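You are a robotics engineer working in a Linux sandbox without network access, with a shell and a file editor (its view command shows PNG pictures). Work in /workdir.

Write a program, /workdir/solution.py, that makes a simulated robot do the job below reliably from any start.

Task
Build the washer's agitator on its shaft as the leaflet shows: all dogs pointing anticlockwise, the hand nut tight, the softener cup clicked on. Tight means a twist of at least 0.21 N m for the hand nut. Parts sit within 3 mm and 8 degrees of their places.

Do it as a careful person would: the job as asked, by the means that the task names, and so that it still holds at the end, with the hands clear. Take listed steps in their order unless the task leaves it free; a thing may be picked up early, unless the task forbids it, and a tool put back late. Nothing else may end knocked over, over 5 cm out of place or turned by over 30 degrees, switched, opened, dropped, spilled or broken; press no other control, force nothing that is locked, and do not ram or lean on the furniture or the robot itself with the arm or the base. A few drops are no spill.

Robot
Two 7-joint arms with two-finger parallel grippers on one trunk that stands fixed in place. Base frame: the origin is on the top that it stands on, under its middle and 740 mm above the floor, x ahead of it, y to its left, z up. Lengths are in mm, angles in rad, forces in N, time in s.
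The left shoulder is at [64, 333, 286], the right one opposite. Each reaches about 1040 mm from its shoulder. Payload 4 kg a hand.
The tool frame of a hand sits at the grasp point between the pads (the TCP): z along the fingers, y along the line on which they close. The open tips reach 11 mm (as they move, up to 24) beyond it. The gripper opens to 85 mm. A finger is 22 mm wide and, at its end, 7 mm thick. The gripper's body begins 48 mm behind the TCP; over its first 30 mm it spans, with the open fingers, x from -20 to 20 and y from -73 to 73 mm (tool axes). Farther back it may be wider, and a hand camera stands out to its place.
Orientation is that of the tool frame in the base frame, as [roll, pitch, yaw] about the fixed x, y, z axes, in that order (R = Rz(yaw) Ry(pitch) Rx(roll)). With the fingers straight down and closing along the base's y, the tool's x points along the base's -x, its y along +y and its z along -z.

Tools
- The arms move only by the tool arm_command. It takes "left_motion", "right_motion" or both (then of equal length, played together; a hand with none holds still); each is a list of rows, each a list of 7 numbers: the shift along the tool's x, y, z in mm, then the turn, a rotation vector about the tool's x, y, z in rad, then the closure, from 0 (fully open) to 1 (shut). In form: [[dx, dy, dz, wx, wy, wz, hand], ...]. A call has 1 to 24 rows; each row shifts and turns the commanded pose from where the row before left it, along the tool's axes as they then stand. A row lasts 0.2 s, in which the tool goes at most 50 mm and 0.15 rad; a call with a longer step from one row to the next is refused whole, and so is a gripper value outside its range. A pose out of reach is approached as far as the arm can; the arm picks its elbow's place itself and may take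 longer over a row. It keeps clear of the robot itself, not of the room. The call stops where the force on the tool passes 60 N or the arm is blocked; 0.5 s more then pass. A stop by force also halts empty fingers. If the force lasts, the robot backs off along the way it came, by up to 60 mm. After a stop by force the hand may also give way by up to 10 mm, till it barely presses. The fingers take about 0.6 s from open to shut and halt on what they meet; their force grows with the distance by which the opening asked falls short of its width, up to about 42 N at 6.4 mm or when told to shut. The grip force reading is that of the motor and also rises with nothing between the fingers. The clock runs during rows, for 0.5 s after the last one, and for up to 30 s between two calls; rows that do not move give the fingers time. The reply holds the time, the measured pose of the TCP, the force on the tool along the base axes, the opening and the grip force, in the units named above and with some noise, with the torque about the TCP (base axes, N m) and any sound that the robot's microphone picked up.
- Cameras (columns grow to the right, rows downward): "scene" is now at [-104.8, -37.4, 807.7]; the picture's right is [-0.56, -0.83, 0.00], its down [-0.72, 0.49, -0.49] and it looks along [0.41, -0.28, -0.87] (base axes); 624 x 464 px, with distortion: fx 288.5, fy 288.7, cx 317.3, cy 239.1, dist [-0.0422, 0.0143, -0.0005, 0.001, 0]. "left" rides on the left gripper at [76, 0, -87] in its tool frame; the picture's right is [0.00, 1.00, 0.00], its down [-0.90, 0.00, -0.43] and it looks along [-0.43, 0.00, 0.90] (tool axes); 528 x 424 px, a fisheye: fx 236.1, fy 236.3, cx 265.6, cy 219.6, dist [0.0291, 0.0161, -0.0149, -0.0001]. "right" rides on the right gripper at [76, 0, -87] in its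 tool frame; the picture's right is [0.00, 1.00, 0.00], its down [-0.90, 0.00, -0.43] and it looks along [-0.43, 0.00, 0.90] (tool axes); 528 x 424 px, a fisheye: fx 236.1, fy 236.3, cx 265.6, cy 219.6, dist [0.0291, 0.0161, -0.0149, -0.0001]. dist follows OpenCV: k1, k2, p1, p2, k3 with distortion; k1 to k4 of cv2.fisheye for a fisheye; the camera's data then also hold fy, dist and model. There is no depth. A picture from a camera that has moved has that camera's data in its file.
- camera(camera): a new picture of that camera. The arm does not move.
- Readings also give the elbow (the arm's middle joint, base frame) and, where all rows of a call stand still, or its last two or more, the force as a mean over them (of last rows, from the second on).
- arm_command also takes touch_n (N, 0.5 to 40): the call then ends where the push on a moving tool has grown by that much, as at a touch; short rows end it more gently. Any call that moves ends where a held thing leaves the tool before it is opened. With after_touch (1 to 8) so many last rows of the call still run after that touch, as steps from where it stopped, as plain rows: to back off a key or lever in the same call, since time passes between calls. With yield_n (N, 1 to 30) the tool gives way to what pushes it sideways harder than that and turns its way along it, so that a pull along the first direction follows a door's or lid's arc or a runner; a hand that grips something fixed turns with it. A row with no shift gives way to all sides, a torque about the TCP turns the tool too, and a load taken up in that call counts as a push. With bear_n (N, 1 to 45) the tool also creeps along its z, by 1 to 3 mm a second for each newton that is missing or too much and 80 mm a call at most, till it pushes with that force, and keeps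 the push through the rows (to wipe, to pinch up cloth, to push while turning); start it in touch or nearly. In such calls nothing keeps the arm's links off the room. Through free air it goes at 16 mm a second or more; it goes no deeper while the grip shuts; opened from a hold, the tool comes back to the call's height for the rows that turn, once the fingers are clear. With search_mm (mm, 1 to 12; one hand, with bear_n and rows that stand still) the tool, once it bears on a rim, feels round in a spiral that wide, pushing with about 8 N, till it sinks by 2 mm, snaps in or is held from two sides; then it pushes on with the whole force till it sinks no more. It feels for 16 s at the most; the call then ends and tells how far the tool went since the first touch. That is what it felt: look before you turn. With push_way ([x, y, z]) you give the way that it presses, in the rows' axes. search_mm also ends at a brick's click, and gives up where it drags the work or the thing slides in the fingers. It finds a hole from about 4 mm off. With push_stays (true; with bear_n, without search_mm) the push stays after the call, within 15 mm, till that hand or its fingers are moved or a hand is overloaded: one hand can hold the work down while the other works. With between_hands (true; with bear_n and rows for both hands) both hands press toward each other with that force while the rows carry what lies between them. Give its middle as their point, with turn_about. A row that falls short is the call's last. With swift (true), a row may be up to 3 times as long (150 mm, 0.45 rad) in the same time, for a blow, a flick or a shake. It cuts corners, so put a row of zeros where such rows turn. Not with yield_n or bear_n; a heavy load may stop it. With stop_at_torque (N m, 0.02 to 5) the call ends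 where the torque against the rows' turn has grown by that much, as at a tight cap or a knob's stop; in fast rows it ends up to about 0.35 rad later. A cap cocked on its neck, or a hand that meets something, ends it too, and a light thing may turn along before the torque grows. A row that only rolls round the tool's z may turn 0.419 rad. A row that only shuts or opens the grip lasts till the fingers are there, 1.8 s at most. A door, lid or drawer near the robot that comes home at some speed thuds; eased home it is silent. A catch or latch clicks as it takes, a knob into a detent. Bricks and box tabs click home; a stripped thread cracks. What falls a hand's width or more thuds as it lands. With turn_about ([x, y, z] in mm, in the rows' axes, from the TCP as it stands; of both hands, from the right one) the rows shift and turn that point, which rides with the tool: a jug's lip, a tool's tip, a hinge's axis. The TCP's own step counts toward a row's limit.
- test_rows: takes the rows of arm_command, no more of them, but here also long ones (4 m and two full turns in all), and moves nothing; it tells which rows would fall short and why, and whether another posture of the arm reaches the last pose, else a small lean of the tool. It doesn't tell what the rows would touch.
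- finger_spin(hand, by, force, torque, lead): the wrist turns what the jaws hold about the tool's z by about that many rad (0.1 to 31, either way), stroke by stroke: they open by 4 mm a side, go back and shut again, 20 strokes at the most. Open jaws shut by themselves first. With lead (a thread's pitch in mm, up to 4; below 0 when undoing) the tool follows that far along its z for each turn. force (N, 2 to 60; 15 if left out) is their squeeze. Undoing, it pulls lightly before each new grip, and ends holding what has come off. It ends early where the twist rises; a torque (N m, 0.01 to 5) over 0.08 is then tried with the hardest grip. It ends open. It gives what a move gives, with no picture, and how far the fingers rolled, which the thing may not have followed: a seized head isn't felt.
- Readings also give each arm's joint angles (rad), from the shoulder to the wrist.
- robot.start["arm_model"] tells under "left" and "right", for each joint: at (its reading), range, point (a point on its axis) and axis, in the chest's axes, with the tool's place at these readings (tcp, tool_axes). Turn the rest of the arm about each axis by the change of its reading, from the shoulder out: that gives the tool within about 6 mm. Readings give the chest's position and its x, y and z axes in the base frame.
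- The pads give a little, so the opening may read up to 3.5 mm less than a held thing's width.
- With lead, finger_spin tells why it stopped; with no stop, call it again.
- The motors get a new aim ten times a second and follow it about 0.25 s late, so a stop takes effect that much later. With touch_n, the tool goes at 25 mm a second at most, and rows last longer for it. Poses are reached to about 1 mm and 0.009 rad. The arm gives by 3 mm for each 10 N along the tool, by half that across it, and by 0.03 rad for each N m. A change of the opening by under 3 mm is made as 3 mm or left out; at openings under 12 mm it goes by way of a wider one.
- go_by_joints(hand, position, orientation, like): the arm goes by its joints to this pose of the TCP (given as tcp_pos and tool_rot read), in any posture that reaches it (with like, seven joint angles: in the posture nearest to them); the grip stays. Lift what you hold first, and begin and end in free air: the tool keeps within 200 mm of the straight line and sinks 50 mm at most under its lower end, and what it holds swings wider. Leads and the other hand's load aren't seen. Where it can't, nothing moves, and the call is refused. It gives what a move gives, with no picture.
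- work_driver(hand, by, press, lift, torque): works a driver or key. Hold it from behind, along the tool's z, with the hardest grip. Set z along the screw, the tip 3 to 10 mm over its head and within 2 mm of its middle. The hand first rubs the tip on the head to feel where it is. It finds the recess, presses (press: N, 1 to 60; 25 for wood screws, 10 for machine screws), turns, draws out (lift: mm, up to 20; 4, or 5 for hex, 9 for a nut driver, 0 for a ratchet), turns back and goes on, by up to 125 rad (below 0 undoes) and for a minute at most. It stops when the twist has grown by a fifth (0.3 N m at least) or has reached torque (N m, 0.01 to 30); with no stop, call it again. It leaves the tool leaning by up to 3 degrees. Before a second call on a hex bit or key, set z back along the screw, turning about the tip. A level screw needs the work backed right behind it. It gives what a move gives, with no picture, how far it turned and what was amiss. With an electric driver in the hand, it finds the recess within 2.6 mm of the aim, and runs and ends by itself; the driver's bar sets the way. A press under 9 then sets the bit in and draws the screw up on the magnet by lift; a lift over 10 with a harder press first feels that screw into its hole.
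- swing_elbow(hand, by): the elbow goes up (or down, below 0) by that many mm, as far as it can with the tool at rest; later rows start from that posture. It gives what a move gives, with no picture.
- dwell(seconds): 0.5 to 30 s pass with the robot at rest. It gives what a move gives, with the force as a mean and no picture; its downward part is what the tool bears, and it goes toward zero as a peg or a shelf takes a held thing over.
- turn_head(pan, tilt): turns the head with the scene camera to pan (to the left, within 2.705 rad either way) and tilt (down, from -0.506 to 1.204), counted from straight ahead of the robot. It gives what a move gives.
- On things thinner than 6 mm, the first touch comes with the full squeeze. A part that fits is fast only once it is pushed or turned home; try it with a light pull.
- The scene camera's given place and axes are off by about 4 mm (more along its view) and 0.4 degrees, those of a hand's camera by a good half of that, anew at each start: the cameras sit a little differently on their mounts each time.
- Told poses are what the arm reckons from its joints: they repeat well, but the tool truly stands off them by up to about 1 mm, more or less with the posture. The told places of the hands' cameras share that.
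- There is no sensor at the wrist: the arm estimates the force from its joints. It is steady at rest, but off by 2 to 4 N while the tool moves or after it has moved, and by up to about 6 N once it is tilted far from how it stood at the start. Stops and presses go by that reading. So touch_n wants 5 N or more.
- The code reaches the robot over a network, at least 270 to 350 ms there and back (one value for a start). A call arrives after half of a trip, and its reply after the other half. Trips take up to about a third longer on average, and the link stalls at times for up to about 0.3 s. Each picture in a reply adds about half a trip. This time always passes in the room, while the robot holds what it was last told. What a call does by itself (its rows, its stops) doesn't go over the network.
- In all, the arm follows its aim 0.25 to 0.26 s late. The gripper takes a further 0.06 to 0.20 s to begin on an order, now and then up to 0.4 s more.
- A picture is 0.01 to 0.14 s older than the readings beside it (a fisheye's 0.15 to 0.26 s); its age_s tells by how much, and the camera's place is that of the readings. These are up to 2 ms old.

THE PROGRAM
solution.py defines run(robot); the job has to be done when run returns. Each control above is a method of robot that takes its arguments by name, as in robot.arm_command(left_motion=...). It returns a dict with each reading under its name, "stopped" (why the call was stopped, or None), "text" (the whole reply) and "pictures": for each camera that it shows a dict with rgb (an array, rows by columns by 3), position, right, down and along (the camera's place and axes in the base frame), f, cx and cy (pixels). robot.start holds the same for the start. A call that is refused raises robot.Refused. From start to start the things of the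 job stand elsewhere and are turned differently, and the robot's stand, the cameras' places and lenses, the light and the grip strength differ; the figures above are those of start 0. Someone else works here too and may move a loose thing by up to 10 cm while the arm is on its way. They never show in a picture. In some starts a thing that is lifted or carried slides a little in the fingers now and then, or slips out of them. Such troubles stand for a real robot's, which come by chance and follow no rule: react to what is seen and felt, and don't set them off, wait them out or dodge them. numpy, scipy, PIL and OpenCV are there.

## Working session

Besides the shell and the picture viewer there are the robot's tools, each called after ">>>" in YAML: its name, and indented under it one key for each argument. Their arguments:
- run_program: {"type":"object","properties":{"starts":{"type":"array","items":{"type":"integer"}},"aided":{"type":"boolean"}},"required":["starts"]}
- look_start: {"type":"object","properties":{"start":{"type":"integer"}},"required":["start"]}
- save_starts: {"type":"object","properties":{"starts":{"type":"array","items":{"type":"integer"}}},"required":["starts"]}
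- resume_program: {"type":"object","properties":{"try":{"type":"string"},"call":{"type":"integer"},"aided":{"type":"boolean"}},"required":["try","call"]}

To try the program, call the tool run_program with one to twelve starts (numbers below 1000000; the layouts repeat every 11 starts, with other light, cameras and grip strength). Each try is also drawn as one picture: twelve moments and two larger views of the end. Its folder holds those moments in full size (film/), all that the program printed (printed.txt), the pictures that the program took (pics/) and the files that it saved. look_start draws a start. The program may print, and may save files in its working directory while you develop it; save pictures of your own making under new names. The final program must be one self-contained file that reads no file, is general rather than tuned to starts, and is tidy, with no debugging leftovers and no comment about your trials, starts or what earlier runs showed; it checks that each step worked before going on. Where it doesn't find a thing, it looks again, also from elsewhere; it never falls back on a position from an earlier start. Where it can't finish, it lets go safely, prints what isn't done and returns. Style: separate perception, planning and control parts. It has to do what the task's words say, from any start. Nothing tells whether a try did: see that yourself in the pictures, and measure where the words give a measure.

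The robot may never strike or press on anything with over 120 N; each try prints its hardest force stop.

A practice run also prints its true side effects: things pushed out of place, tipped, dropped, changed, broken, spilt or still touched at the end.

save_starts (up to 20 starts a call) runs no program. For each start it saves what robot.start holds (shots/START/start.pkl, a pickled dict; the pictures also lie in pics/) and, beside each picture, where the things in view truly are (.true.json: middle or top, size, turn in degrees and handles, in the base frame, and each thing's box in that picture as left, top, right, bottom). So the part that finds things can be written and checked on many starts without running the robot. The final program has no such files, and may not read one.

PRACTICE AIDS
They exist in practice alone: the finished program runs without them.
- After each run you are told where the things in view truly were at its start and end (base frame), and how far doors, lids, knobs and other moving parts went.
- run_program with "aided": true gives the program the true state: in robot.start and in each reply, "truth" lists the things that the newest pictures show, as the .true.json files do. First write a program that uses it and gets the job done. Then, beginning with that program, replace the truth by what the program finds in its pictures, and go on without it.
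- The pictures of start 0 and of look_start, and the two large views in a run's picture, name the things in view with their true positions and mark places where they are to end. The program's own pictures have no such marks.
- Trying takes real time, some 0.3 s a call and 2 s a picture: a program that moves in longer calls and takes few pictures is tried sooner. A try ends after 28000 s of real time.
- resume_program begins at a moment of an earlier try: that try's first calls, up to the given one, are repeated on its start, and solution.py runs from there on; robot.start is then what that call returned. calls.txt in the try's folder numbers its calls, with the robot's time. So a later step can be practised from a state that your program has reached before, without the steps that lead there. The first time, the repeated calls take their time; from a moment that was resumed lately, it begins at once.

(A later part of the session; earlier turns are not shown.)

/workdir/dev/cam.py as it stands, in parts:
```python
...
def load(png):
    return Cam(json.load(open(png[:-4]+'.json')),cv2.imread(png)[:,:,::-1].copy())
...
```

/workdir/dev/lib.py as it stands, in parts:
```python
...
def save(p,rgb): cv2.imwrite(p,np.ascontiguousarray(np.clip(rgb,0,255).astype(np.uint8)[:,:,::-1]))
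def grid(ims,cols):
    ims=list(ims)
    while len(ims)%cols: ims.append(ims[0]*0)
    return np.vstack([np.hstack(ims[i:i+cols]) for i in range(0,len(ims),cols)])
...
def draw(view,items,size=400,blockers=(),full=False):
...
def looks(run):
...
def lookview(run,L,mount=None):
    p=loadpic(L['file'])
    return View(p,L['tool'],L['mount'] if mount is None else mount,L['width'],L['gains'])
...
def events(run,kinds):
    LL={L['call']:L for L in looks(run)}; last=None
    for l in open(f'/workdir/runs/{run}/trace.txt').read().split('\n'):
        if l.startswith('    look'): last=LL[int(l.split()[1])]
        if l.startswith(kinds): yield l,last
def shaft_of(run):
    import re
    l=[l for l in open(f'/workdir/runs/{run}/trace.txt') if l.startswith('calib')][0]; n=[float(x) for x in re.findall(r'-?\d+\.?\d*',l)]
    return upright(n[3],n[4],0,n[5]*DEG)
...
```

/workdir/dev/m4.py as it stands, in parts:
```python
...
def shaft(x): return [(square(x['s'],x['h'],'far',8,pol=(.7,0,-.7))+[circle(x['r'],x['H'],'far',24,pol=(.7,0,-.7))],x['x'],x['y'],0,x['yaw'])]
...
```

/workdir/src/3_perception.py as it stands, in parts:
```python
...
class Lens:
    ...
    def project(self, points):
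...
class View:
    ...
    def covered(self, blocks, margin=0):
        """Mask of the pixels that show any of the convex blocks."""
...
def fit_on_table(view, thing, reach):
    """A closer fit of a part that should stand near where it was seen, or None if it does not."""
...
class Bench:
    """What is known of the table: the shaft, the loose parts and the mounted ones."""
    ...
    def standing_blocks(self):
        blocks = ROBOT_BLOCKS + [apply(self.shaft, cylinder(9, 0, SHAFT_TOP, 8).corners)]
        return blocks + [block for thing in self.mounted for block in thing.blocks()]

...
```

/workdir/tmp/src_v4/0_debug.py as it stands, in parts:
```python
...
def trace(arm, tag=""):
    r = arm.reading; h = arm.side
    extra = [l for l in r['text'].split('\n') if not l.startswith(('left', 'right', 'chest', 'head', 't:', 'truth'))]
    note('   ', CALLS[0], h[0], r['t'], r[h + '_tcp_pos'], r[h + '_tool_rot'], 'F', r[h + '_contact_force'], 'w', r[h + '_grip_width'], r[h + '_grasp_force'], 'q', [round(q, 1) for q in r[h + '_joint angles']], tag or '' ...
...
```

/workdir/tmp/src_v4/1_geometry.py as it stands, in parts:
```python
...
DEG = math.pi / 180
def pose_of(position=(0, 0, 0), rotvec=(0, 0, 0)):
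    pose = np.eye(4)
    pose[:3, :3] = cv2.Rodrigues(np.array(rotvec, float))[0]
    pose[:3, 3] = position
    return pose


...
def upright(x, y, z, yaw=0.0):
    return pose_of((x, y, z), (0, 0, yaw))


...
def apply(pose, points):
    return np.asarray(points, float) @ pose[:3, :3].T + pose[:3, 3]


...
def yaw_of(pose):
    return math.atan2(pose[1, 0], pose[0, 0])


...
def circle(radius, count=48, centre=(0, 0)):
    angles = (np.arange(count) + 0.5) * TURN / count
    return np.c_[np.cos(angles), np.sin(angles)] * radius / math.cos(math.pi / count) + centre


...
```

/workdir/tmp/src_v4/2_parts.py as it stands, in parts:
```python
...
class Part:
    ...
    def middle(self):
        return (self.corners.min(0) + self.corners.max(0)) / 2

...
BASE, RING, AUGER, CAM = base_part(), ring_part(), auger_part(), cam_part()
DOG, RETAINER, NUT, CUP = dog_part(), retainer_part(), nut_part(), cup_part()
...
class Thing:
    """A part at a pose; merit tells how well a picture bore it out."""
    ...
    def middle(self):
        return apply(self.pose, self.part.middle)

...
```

```bash
cd /workdir; for s in 46 52 54; do echo "== $s"; grep -v '^    ' runs/036_start$s/trace.txt | grep -v '^carry\|^recheck None\|^searched' | awk '/approach dog/{f=1} f' | head -60 | cut -c1-220; done
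```

```text
== 46
approach dog right [361.8  99.4  34.5] 47 0 13 0.1 True
SETBACK the fingers did not close on the dog
examined dog [27.0, -208.0, 9.0] 3 None
examined dog [389.0, -123.0, 9.0] 3 (array([ 390.1, -124.4,    9. ]), array([0., 0., 1.]), np.float64(0.74), [117])
approach dog right [ 382.8 -124.4   34.5] 0 0 13 0.6 True
grip dog [-7.10e-01  3.00e-02  3.47e+01] 88.4 0.84 moved [-0.97  0.26]
lowered dog [ 1.   0.1 14.2] 197.2 False
lowered dog [ 1.2 -0.1 14.2] 197.2 False
lowered dog [ 0.4 -0.  12.5] 195.5 False
lowered dog [ 0.7 -1.2  0.9] 183.9 True
confirm dog [ 1.1 -0.7  4.7] 1.7 0.95
SETBACK the dog is not seen in its seat
confirm dog [-0.   0.6  5.4] 1.6 0.85
take again dog [0.  0.  5.4] 1.6
SETBACK the fingers did not close on the dog
confirm dog [-0.8 -0.5 -0.2] 2.2 0.92
confirm dog [-0.7 -0.3  0.5] 1.4 0.95
examined dog [317.0, -78.0, 9.0] 3 (array([317.3, -77.2,   9. ]), array([0., 0., 1.]), np.float64(0.85), [150])
approach dog right [324.6 -77.5  34.5] -2 0 13 0.8 True
grip dog [-1.88 -0.13 34.71] -91.2 1.0 moved [-2.04  0.13]
lowered dog [ 1.4  1.  14.3] 197.3 False
lowered dog [ 1.  -0.2 13.5] 196.5 False
lowered dog [-0.3  0.7  0. ] 183.0 True
confirm dog [-0.2 -0.7  0.4] 2.6 1.0
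examined dog [27.0, -209.0, 9.0] 3 (array([  26.5, -208.8,    4.8]), array([0.04, 0.04, 1.  ]), np.float64(0.78), [67])
approach dog left [  24.6 -204.1   19.8] 111 0 27.5 53.1 False
close-up None []
not there [('hand nut', [411.0, -347.0], 1.0), ('retainer', [367.0, -481.0], 1.0), ('softener cup', [139.0, 195.0], 0.86), ('dog', [410.0, 21.0], 1.0)]
examined dog [410.0, 21.0, 9.0] 3 (array([409.3,  19.4,   9. ]), array([-0., -0.,  1.]), np.float64(0.64), [91])
approach dog right [411.8  26.3  34.5] 69 0 13 0.4 True
grip dog [-1.27 -0.04 35.2 ] -89.4 0.91 moved [-0.2  -0.74]
lowered dog [ 0.2  0.2 14. ] 197.0 False
lowered dog [-0.6  0.8 13.9] 196.9 False
lowered dog [ 0.   0.1 -0.4] 182.6 True
confirm dog [-0.2 -0.5 -0.2] 1.9 1.0
examined dog [20.0, -208.0, 9.0] 3 (array([  27. , -207.4,    9. ]), array([ 0., -0.,  1.]), np.float64(0.69), [68])
approach dog left [  25.  -202.8   23.9] 111 0 27.5 52.9 False
not there [('hand nut', [411.0, -347.0], 1.0), ('retainer', [367.0, -481.0], 1.0), ('softener cup', [139.0, 195.0], 0.86), ('dog', [27.0, -207.0], np.float64(0.69))]
examined dog [27.0, -208.0, 9.0] 3 (array([  26.9, -207.4,    5.2]), array([ 0.21, -0.06,  0.98]), np.float64(0.69), [64])
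approach dog left [  32.1 -204.4   21.6] 30 10 13 54.3 False
close-up None []
not there [('hand nut', [411.0, -347.0], 1.0), ('retainer', [367.0, -481.0], 1.0), ('softener cup', [139.0, 195.0], 0.86)]
examined dog [27.0, -208.0, 9.0] 3 None
examined dog [472.0, -380.0, 10.0] 3 None
SETBACK the dog was not found where it can be taken
examined dog [27.0, -208.0, 9.0] 3 (array([  26.4, -207.6,   13. ]), array([-0.28,  0.05,  0.96]), np.float64(0.6), [60])
approach dog left [  35.1 -202.8   27.9] 29 10 13 52.9 False
close-up None []
not there [('hand nut', [411.0, -347.0], 1.0), ('retainer', [367.0, -481.0], 1.0), ('softener cup', [139.0, 195.0], 0.86)]
examined dog [27.0, -208.0, 9.0] 3 (array([  27. , -209.1,    4.6]), array([0.02, 0.02, 1.  ]), np.float64(0.78), [61])
approach dog left [  25.1 -204.5   19.5] 111 0 27.5 53.9 False
close-up None []
not there [('hand nut', [411.0, -347.0], 1.0), ('retainer', [367.0, -481.0], 1.0), ('softener cup', [139.0, 195.0], 0.86)]
examined dog [27.0, -208.0, 9.0] 3 (array([  26.5, -208.7,    5.1]), array([0.05, 0.06, 1.  ]), np.float64(0.75), [67])
approach dog left [  24.5 -204.1   20.1] 111 0 27.5 53.1 False
close-up None []
not there [('hand nut', [411.0, -347.0], 1.0), ('retainer', [367.0, -481.0], 1.0), ('softener cup', [139.0, 195.0], 0.86)]
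examined dog [28.0, -207.0, 9.0] 3 None
examined dog [472.0, -380.0, 10.0] 3 None
== 52
approach dog right [ 389.3 -154.4   34.5] 29 0 13 0.0 True
grip dog [-6.20e-01  2.00e-02  3.48e+01] 90.0 0.8 moved [-0.54 -0.49]
lowered dog [ 0.2  0.3 -0.3] 182.7 True
confirm dog [1.1 0.  0.6] -0.3 1.0
approach dog right [304.5 133.8  34.5] 27 0 13 0.6 True
grip dog [-0.39  0.14 34.5 ] 91.1 0.87 moved [-0.46  0.37]
recheck (array([0.1, 0.1, 1.4]), array([  0.,  -0., -10.]))
lowered dog [ 0.1  0.2 12.6] 195.6 False
lowered dog [ 0.7 -0.3 -1.9] 181.1 True
confirm dog [ 0.3  0.1 -0.6] -0.5 1.0
approach dog right [328.3  79.9  34.5] 140 0 13 1.4 True
grip dog [ 0.08  0.25 34.5 ] -89.5 0.87 moved [ 0.1  -0.46]
lowered dog [ 0.5 -0.2 -0.5] 182.5 True
confirm dog [ 0.  -0.2 -0.2] 2.9 1.0
approach dog left [ 67.  -69.2  25.2] -94 20 13 62.4 False
not there [('softener cup', [122.0, 195.0], 0.87), ('retainer', [395.0, -463.0], 0.97), ('dog', [68.0, -62.0], 0.96), ('hand nut', [402.0, 169.0], 1.0)]
approach dog left [ 67.7 -67.9  25.2] -93 20 13 62.8 False
not there [('softener cup', [122.0, 195.0], 0.87), ('retainer', [395.0, -463.0], 0.97), ('hand nut', [402.0, 169.0], 1.0), ('dog', [68.0, -61.0], 0.89)]
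approach dog left [ 68.1 -67.9  25.2] -92 20 13 62.0 False
not there [('softener cup', [122.0, 195.0], 0.87), ('retainer', [395.0, -463.0], 0.97), ('hand nut', [402.0, 169.0], 1.0), ('dog', [68.0, -61.0], 0.81)]
approach dog left [ 68.3 -67.8  25.2] -90 20 13 61.8 False
not there [('softener cup', [122.0, 195.0], 0.87), ('retainer', [395.0, -463.0], 0.97), ('hand nut', [402.0, 169.0], 1.0), ('dog', [68.0, -61.0], 0.78)]
approach dog right [ 75.4 -64.2  25.4] -20 30 27.5 60.6 False
not there [('softener cup', [122.0, 195.0], 0.87), ('retainer', [395.0, -463.0], 0.97), ('hand nut', [402.0, 169.0], 1.0), ('dog', [68.0, -62.0], 0.91)]
approach dog left [ 68.  -68.8  25.2] -91 20 13 61.8 False
not there [('softener cup', [122.0, 195.0], 0.87), ('retainer', [395.0, -463.0], 0.97), ('hand nut', [402.0, 169.0], 1.0), ('dog', [68.0, -62.0], 0.91)]
SETBACK the dog was not where it had been seen
examined dog [67.0, -59.0, 9.0] 3 (array([ 67.9, -61.2,   9. ]), array([0., 0., 1.]), np.float64(0.94), [152])
approach dog left [ 67.8 -68.3  25.2] -91 20 13 61.8 False
not there [('softener cup', [122.0, 195.0], 0.87), ('retainer', [395.0, -463.0], 0.97), ('hand nut', [402.0, 169.0], 1.0), ('dog', [68.0, -61.0], np.float64(0.94))]
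examined dog [68.0, -61.0, 9.0] 3 (array([ 68. , -61.4,   9. ]), array([0., 0., 1.]), np.float64(0.88), [187])
approach dog left [ 67.8 -68.5  25.2] -91 20 13 61.8 False
not there [('softener cup', [122.0, 195.0], 0.87), ('retainer', [395.0, -463.0], 0.97), ('hand nut', [402.0, 169.0], 1.0), ('dog', [68.0, -61.0], np.float64(0.88))]
examined dog [68.0, -60.0, 9.0] 3 (array([ 68. , -61.4,   9. ]), array([0., 0., 1.]), np.float64(0.91), [189])
approach dog left [ 67.8 -68.5  25.2] -91 20 13 61.8 False
not there [('softener cup', [122.0, 195.0], 0.87), ('retainer', [395.0, -463.0], 0.97), ('hand nut', [402.0, 169.0], 1.0), ('dog', [68.0, -61.0], np.float64(0.91))]
examined dog [67.0, -61.0, 9.0] 3 (array([ 67.9, -61.4,   9. ]), array([0., 0., 1.]), np.float64(1.0), [169])
approach dog left [ 67.7 -68.5  25.2] -91 20 13 61.8 False
not there [('softener cup', [122.0, 195.0], 0.87), ('retainer', [395.0, -463.0], 0.97), ('hand nut', [402.0, 169.0], 1.0), ('dog', [68.0, -61.0], np.float64(1.0))]
examined dog [68.0, -60.0, 9.0] 3 (array([ 67.9, -61.4,   9. ]), array([0., 0., 1.]), np.float64(1.0), [184])
approach dog left [ 67.7 -68.6  25.2] -91 20 13 61.8 False
not there [('softener cup', [122.0, 195.0], 0.87), ('retainer', [395.0, -463.0], 0.97), ('hand nut', [402.0, 169.0], 1.0), ('dog', [68.0, -61.0], np.float64(1.0))]
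examined dog [67.0, -61.0, 9.0] 3 (array([ 67.7, -61.5,   9. ]), array([0., 0., 1.]), np.float64(0.99), [219])
approach dog left [ 67.5 -68.6  25.2] -91 20 13 61.8 False
not there [('softener cup', [122.0, 195.0], 0.87), ('retainer', [395.0, -463.0], 0.97), ('hand nut', [402.0, 169.0], 1.0), ('dog', [68.0, -61.0], np.float64(0.99))]
SETBACK the dog was not where it had been seen
examined dog [68.0, -60.0, 9.0] 3 (array([ 67.9, -61.4,   9. ]), array([-0.,  0.,  1.]), np.float64(0.91), [196])
approach dog left [ 67.7 -68.5  25.2] -91 20 13 61.8 False
not there [('softener cup', [122.0, 195.0], 0.87), ('retainer', [395.0, -463.0], 0.97), ('hand nut', [402.0, 169.0], 1.0), ('dog', [68.0, -61.0], np.float64(0.91))]
examined dog [67.0, -61.0, 9.0] 3 (array([ 67.9, -61.4,   9. ]), array([-0.,  0.,  1.]), np.float64(0.96), [180])
approach dog left [ 67.7 -68.6  25.2] -91 20 13 61.8 False
not there [('softener cup', [122.0, 195.0], 0.87), ('retainer', [395.0, -463.0], 0.97), ('hand nut', [402.0, 169.0], 1.0), ('dog', [68.0, -61.0], np.float64(0.96))]
examined dog [68.0, -61.0, 9.0] 3 (array([ 67.9, -61.3,   9. ]), array([-0.,  0.,  1.]), np.float64(0.96), [192])
approach dog left [ 67.7 -68.4  25.2] -91 20 13 61.8 False
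not there [('softener cup', [122.0, 195.0], 0.87), ('retainer', [395.0, -463.0], 0.97), ('hand nut', [402.0, 169.0], 1.0), ('dog', [68.0, -61.0], np.float64(0.96))]
examined dog [67.0, -61.0, 9.0] 3 (array([ 67.8, -61.3,   9. ]), array([-0., -0.,  1.]), np.float64(0.92), [194])
approach dog left [ 67.6 -68.4  25.2] -91 20 13 61.8 False
not there [('softener cup', [122.0, 195.0], 0.87), ('retainer', [395.0, -463.0], 0.97), ('hand nut', [402.0, 169.0], 1.0), ('dog', [68.0, -61.0], np.float64(0.92))]
examined dog [68.0, -61.0, 9.0] 3 (array([ 67.7, -61.4,   9. ]), array([-0., -0.,  1.]), np.float64(0.89), [184])
approach dog left [ 67.6 -68.6  25.2] -91 20 13 61.8 False
== 54
approach dog right [360.6 140.9  34.5] 114 0 13 1.0 True
grip dog [-0.31  0.19 34.2 ] 87.9 0.75 moved [0.05 0.01]
SETBACK the part slipped out of the fingers
examined dog [297.0, -225.0, 0.0] 3 (array([ 316.8, -216.5,   17.3]), array([-0.99, -0.17,  0.  ]), np.float64(0.74), [118])
examined dog [205.0, -102.0, 9.0] 3 (array([ 205.3, -101.1,    9. ]), array([ 0., -0.,  1.]), np.float64(1.0), [204])
approach dog right [ 212.5 -100.5   34.5] 4 0 13 5.2 True
grip dog [ 0.23  0.18 34.5 ] -90.3 1.0 moved [ 0.38 -0.11]
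lowered dog [0.1 0.3 0. ] 183.0 True
confirm dog [-0.  -0.4 -0.3] 2.1 1.0
examined dog [260.0, 36.0, 9.0] 3 (array([260.1,  37.3,   9. ]), array([-0., -0.,  1.]), np.float64(0.91), [163])
approach dog right [264.8  31.7  34.5] 130 0 13 1.2 True
grip dog [ 0.27  0.17 34.8 ] 88.6 0.69 moved [0.47 0.08]
lowered dog [0.1 0.4 0.3] 183.3 True
confirm dog [0.  0.6 0.2] 2.0 1.0
examined dog [281.0, 158.0, 9.0] 3 (array([281.2, 158.4,   9. ]), array([-0.,  0.,  1.]), np.float64(0.9), [162])
approach dog right [287.3 154.4  34.5] 147 0 13 1.4 True
grip dog [ 0.21  0.17 34.8 ] 89.6 0.75 moved [0.25 0.33]
lowered dog [ 1.5  0.1 -0.3] 182.7 True
confirm dog [ 0.3 -0.2 -1.6] -0.6 0.95
examined dog [317.0, -217.0, 17.0] 3 (array([ 316.7, -216.8,   17.3]), array([-0.99, -0.17, -0.  ]), np.float64(0.72), [132])
```

View /workdir/runs/036_start46/film.png

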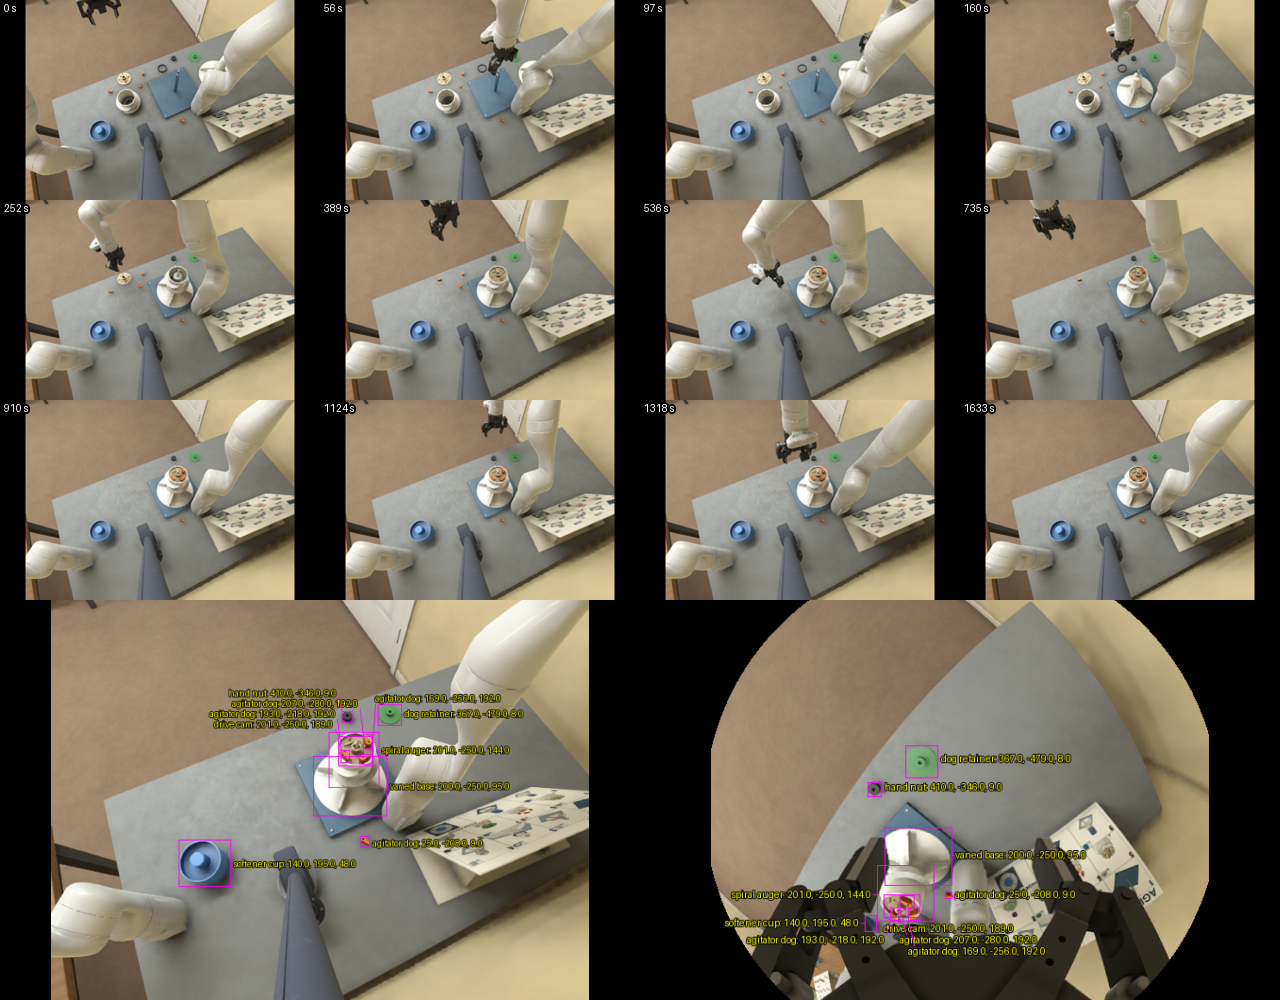

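```bash
cd /workdir; cat > dev/t37.py <<'E'
exec(open('/workdir/dev/lib.py').read())
ims=[]
for run,pose in (('036_start52',upright(68,-62,0,179*DEG)@pose_of(-DOG.middle*(1,1,0))),('036_start46',upright(25,-208,0,118*DEG)@pose_of(-DOG.middle*(1,1,0)))):
    Ls=[L for L in looks(run) if L['side']=='left']
    print(run,[(L['call'],L['tool'][:3,3].round().tolist(),round(yaw_of(L['tool'])/DEG),L['width']) for L in Ls[:8]])
    for L in Ls[:3]:
        v=lookview(run,L)
        ims.append(draw(v,[(DOG.shape,pose)],size=400,full=True))
    for L in Ls[:3]:
        v=lookview(run,L)
        ims.append(draw(v,[(DOG.shape,pose)],size=400))
save('/workdir/tmp/a.png',grid(ims,3))
E
python3 dev/t37.py
```

```text
036_start52 [(264, [67.0, -69.0, 125.0], -94, 24.4), (279, [68.0, -68.0, 126.0], -93, 24.4), (294, [68.0, -67.0, 126.0], -92, 24.4), (309, [68.0, -68.0, 126.0], -90, 24.4), (330, [68.0, -68.0, 126.0], -91, 24.4), (363, [68.0, -68.0, 126.0], -91, 24.4), (396, [68.0, -68.0, 126.0], -91, 24.4), (429, [68.0, -69.0, 126.0], -91, 24.4)]
036_start46 [(385, [24.0, -204.0, 50.0], 111, 39.5), (486, [25.0, -203.0, 124.0], 111, 39.5), (526, [37.0, -202.0, 53.0], 30, 24.7), (630, [40.0, -200.0, 59.0], 29, 24.7), (670, [25.0, -205.0, 50.0], 111, 39.5), (710, [24.0, -204.0, 51.0], 111, 39.5)]
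```

View /workdir/tmp/a.png

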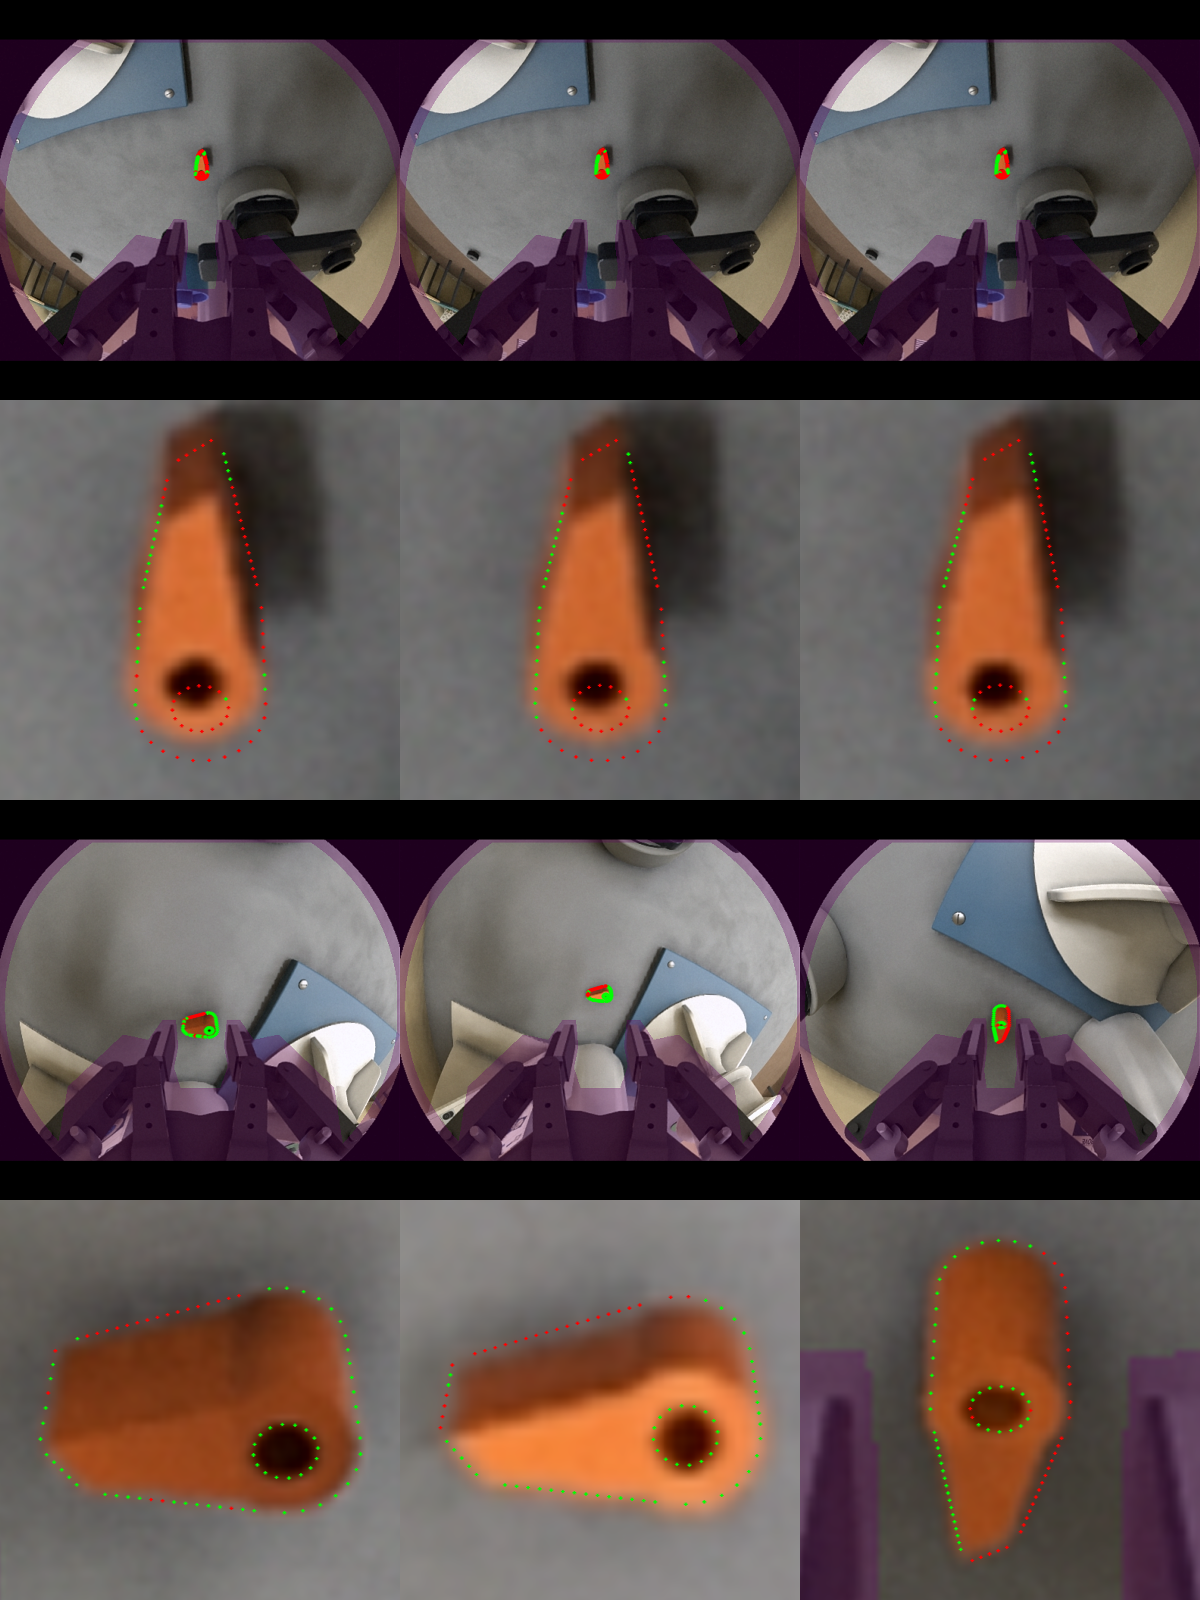

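```bash
cd /workdir; grep -h '^calib' runs/036_start*/trace.txt; grep -h '^calib' runs/02[5-9]_start46/trace.txt; cat > dev/t38.py <<'E'
exec(open('/workdir/dev/lib.py').read())
ims=[]
for run,pose in (('036_start52',upright(68,-62,0,179*DEG)@pose_of(-DOG.middle*(1,1,0))),('036_start46',upright(25,-208,0,118*DEG)@pose_of(-DOG.middle*(1,1,0)))):
    Ls=[L for L in looks(run) if L['side']=='left']
    b=Bench(); b.shaft=shaft_of(run); b.mounted=[Thing(p,b.shaft@upright(0,0,p.seat)) for p in (BASE,RING,AUGER,CAM)]
    for L in Ls[:2]:
        v=lookview(run,L)
        m=v.covered(b.standing_blocks(),1)
        im=v.rgb.copy(); im[m>0]=im[m>0]*.6+[0,80,0]; ims.append(im)
        f=fit_on_table(v,Thing(DOG,pose),10); print(f.middle.round(1),round(yaw_of(f.pose)/DEG,1),f.merit)
save('/workdir/tmp/a.png',grid(ims,2))
E
python3 dev/t38.py
```

```text
calibration [ 2.72  1.75 -3.06] [ 201.37 -250.14] 0.05 0.87
calibration [ 3.85  1.71 -3.76] [ 199.88 -249.86] 0.11 0.89
calibration [ 0.95 -0.48  0.02] [ 200.06 -250.02] 0.0 0.84
calibration [ 2.85  0.58 -3.28] [ 199.85 -250.24] 0.03 0.86
calibration [-0.35  1.37 -0.11] [ 200.01 -250.28] 0.06 0.89
calibration [-0.66 -1.31 -2.59] [ 200.16 -249.79] -0.08 0.82
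calibration [ 0.82  0.19 -2.39] [ 199.41 -249.79] 0.29 0.88
calibration [ 2.71  1.44 -3.  ] [ 201.37 -250.01] 0.08 0.86
[ 68.3 -64.9   9. ] 179.4 0.7125
[ 68.4 -64.6   9. ] -179.8 0.7125
[  24.6 -207.7    9. ] 114.9 0.7
[  25.6 -208.5    9. ] 119.3 0.9875
```

View /workdir/tmp/a.png

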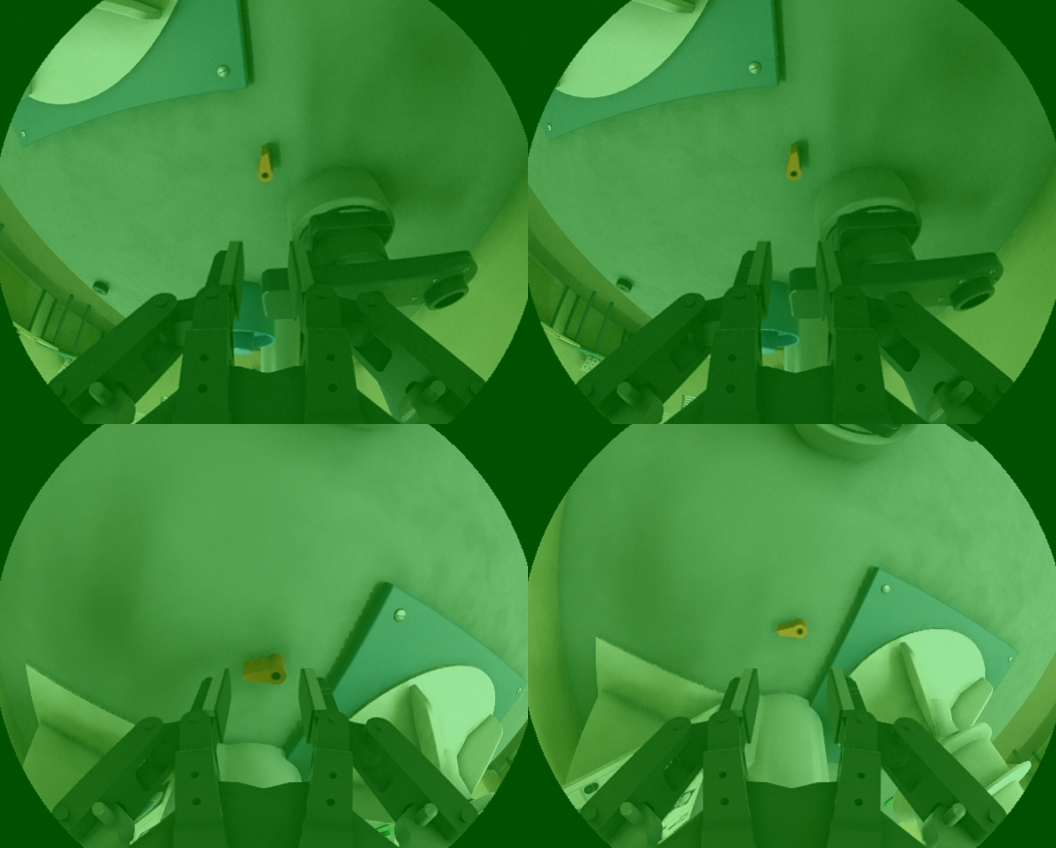

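```bash
cd /workdir; for s in 46 47 49 50 51 52 54; do echo "== $s $(grep -h '^calib' runs/036_start$s/trace.txt)"; grep '^grip' runs/036_start$s/trace.txt | python3 -c "
import sys,re
for l in sys.stdin:
    n=[float(x) for x in re.findall(r'-?\d+\.?\d*(?:e[-+]\d+)?',l)]
    print(l.split('[')[0][5:9],round(n[0],1),round(n[1],1),end=' | ')
print()"; grep -c 'False$' <(grep '^lowered dog' runs/036_start$s/trace.txt); done; grep -n 'look' runs/036_start46/trace.txt | head -12; python3 - <<'E'
import json
print(json.dumps(json.load(open('/workdir/shots/2/pics/000_scene.true.json'))['things'][3]))
E
```

```text
== 46 calibration [ 2.72  1.75 -3.06] [ 201.37 -250.14] 0.05 0.87
vane -0.5 1.1 | thru -0.3 0.1 | auge -0.9 -45.1 | driv -1.1 -0.1 | dog  -0.7 0.0 | dog  -1.9 -0.1 | dog  -1.3 -0.0 | 
7
== 47 calibration [ 3.85  1.71 -3.76] [ 199.88 -249.86] 0.11 0.89
vane -0.6 0.2 | thru -0.5 0.4 | auge 0.1 -44.4 | driv -0.6 0.5 | dog  -0.6 0.2 | dog  -0.7 0.2 | dog  0.7 0.2 | dog  -0.3 0.4 | reta -0.2 0.2 | reta -0.4 0.1 | hand -0.5 0.4 | soft 0.1 0.6 | 
1
== 49 calibration [ 0.95 -0.48  0.02] [ 200.06 -250.02] 0.0 0.84
vane -0.4 -0.1 | thru -0.2 0.4 | auge -0.9 -44.8 | driv -0.7 -0.1 | dog  0.1 0.1 | dog  -0.4 0.1 | dog  -0.5 0.1 | dog  -0.4 0.1 | reta -1.2 0.2 | hand -0.5 0.1 | soft 0.2 0.4 | 
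0
== 50 calibration [ 2.85  0.58 -3.28] [ 199.85 -250.24] 0.03 0.86
vane 0.3 -0.1 | thru -0.3 0.0 | auge -0.1 -44.8 | driv -0.5 -0.4 | dog  -0.7 -0.2 | dog  -0.6 -0.2 | dog  -1.2 -0.1 | dog  -0.6 -0.2 | reta -0.8 -0.3 | hand -0.6 -0.1 | soft -0.3 -0.3 | 
0
== 51 calibration [-0.35  1.37 -0.11] [ 200.01 -250.28] 0.06 0.89
vane -0.7 0.2 | thru -1.0 0.1 | thru -1.0 -0.0 | auge 0.3 44.0 | auge 0.5 44.1 | driv -0.3 0.1 | dog  -0.3 -0.1 | dog  0.1 -0.0 | dog  -0.1 -0.1 | dog  -0.4 -0.1 | reta -0.3 -0.1 | hand 0.3 0.0 | soft 0.3 0.1 | 
0
== 52 calibration [-0.66 -1.31 -2.59] [ 200.16 -249.79] -0.08 0.82
vane -0.3 0.2 | thru -0.8 0.1 | auge 0.6 44.9 | driv -0.4 -0.2 | dog  -0.6 0.0 | dog  -0.4 0.1 | dog  0.1 0.2 | 
1
== 54 calibration [ 0.82  0.19 -2.39] [ 199.41 -249.79] 0.29 0.88
vane 0.1 -0.4 | thru -0.2 0.4 | auge -0.8 -44.8 | driv 0.1 0.4 | dog  -0.3 0.2 | dog  0.2 0.2 | dog  0.3 0.2 | dog  0.2 0.2 | 
0
4:    look 5
6:    look 8
8:    look 11
13:    look 17
17:    look 22
21:    look 27
25:    look 32
29:    look 37
40:    look 46
47:    look 54
53:    look 59
60:    look 65
{"name": "drive cam", "centre": [407.0, -9.0, 12.0], "size": [82.0, 82.0, 24.0], "yaw": 87.0, "tilt": 0, "foot_top_z": [0.0, 25.0], "box": [221, 189, 249, 214]}
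```

```bash
cd /workdir; cat > dev/t39.py <<'E'
exec(open('/workdir/dev/lib.py').read())
run='036_start54'
Ls=looks(run)
tr=open(f'/workdir/runs/{run}/trace.txt').read().split('\n')
ev=[(l[:40],L['call']) for l,L in events(run,('confirm vaned','examined dog [297','grip vaned'))]; print(ev)
LL={L['call']:L for L in Ls}; calls=sorted(LL)
k=calls.index(ev[2][1])
ims=[lookview(run,LL[c]).rgb for c in (ev[0][1],ev[1][1],calls[k-2],calls[k-1],calls[k],calls[calls.index(ev[0][1])-1])]
save('/workdir/tmp/a.png',grid(ims,3))
E
python3 dev/t39.py
```

```text
[('grip vaned base [ 1.400e-01 -4.200e-01  ', 54), ('confirm vaned base [0.1 0.5 0.5] -1.0 0.', 68), ('examined dog [297.0, -225.0, 0.0] 3 (arr', 198)]
```

View /workdir/tmp/a.png

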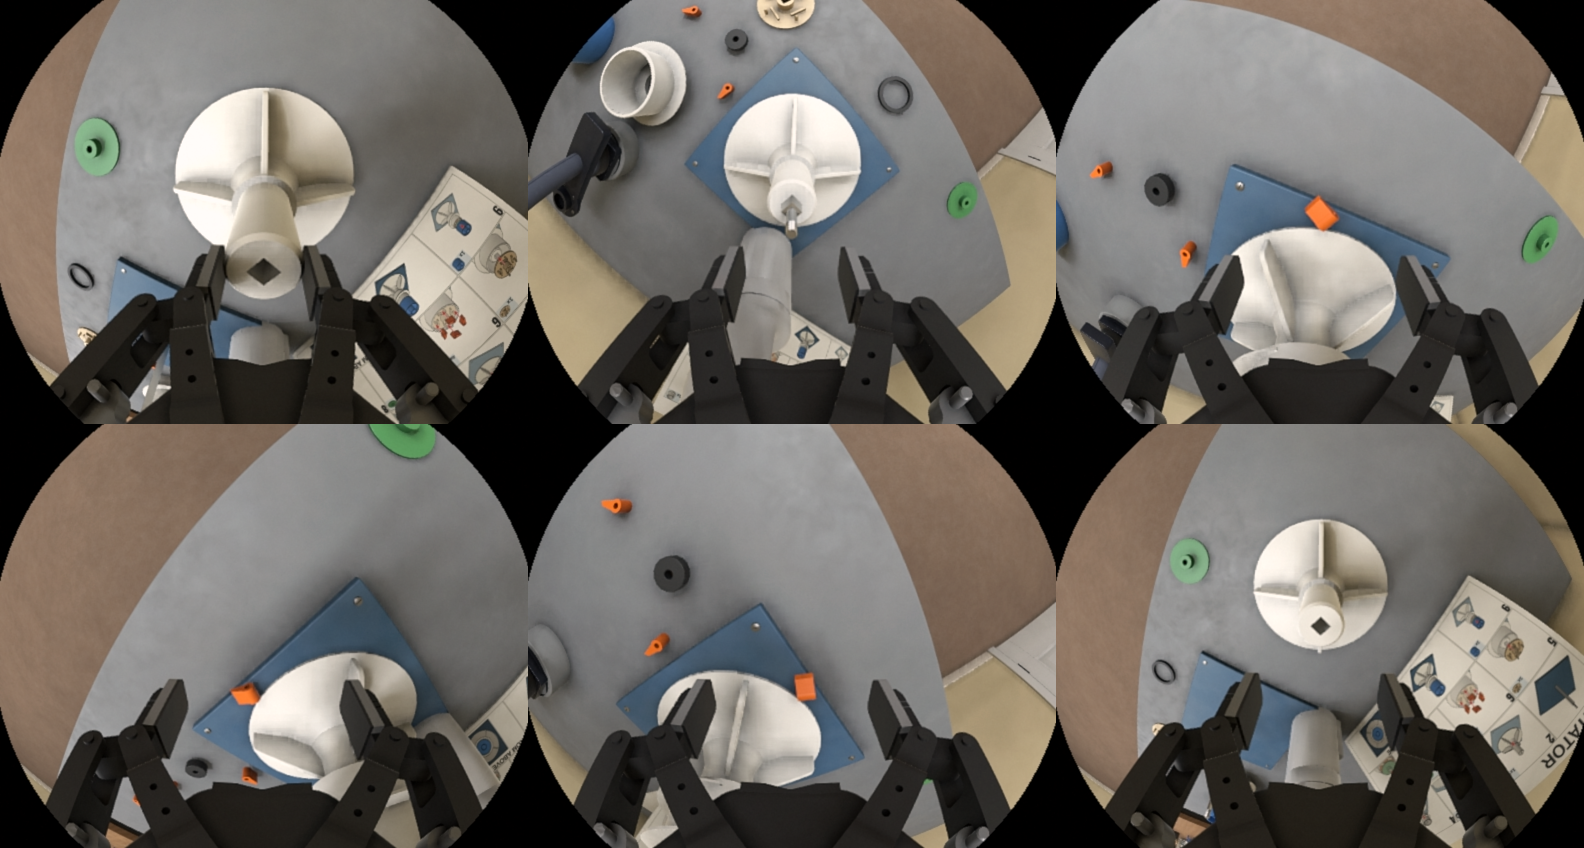

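```bash
cd /workdir; cat > dev/t40.py <<'E'
exec(open('/workdir/dev/lib.py').read())
run='036_start54'
LL={L['call']:L for L in looks(run)}; calls=sorted(LL); k=calls.index(198)
sh=shaft_of(run); ims=[]
for c,angs in ((calls[k-2],(-45,45)),(calls[k-1],(-45,45)),(calls[k],(-45,45,135))):
    v=lookview(run,LL[c]); P=v.lens.project(apply(sh,(0,0,30))+[45,0,0]); K=3
    im=cv2.resize(np.clip(v.rgb,0,255).astype(np.uint8),None,fx=K,fy=K,interpolation=cv2.INTER_CUBIC)
    for a in angs:
        for r in range(25,106,10):
            for z in range(0,81,10):
                p=v.lens.project(apply(sh@upright(0,0,12,a*DEG),(r,0,z)))
                cv2.circle(im,tuple(((p+.5)*K-.5).round().astype(int)),2,(255,0,0) if z%20==0 else (0,150,255),-1)
    x0=int(np.clip(P[0]*K-400,0,528*K-800)); ims.append(im[170*K:170*K+620,x0:x0+800])
save('/workdir/tmp/a.png',grid(ims,2))
E
python3 dev/t40.py
```

```text
(no output)
```

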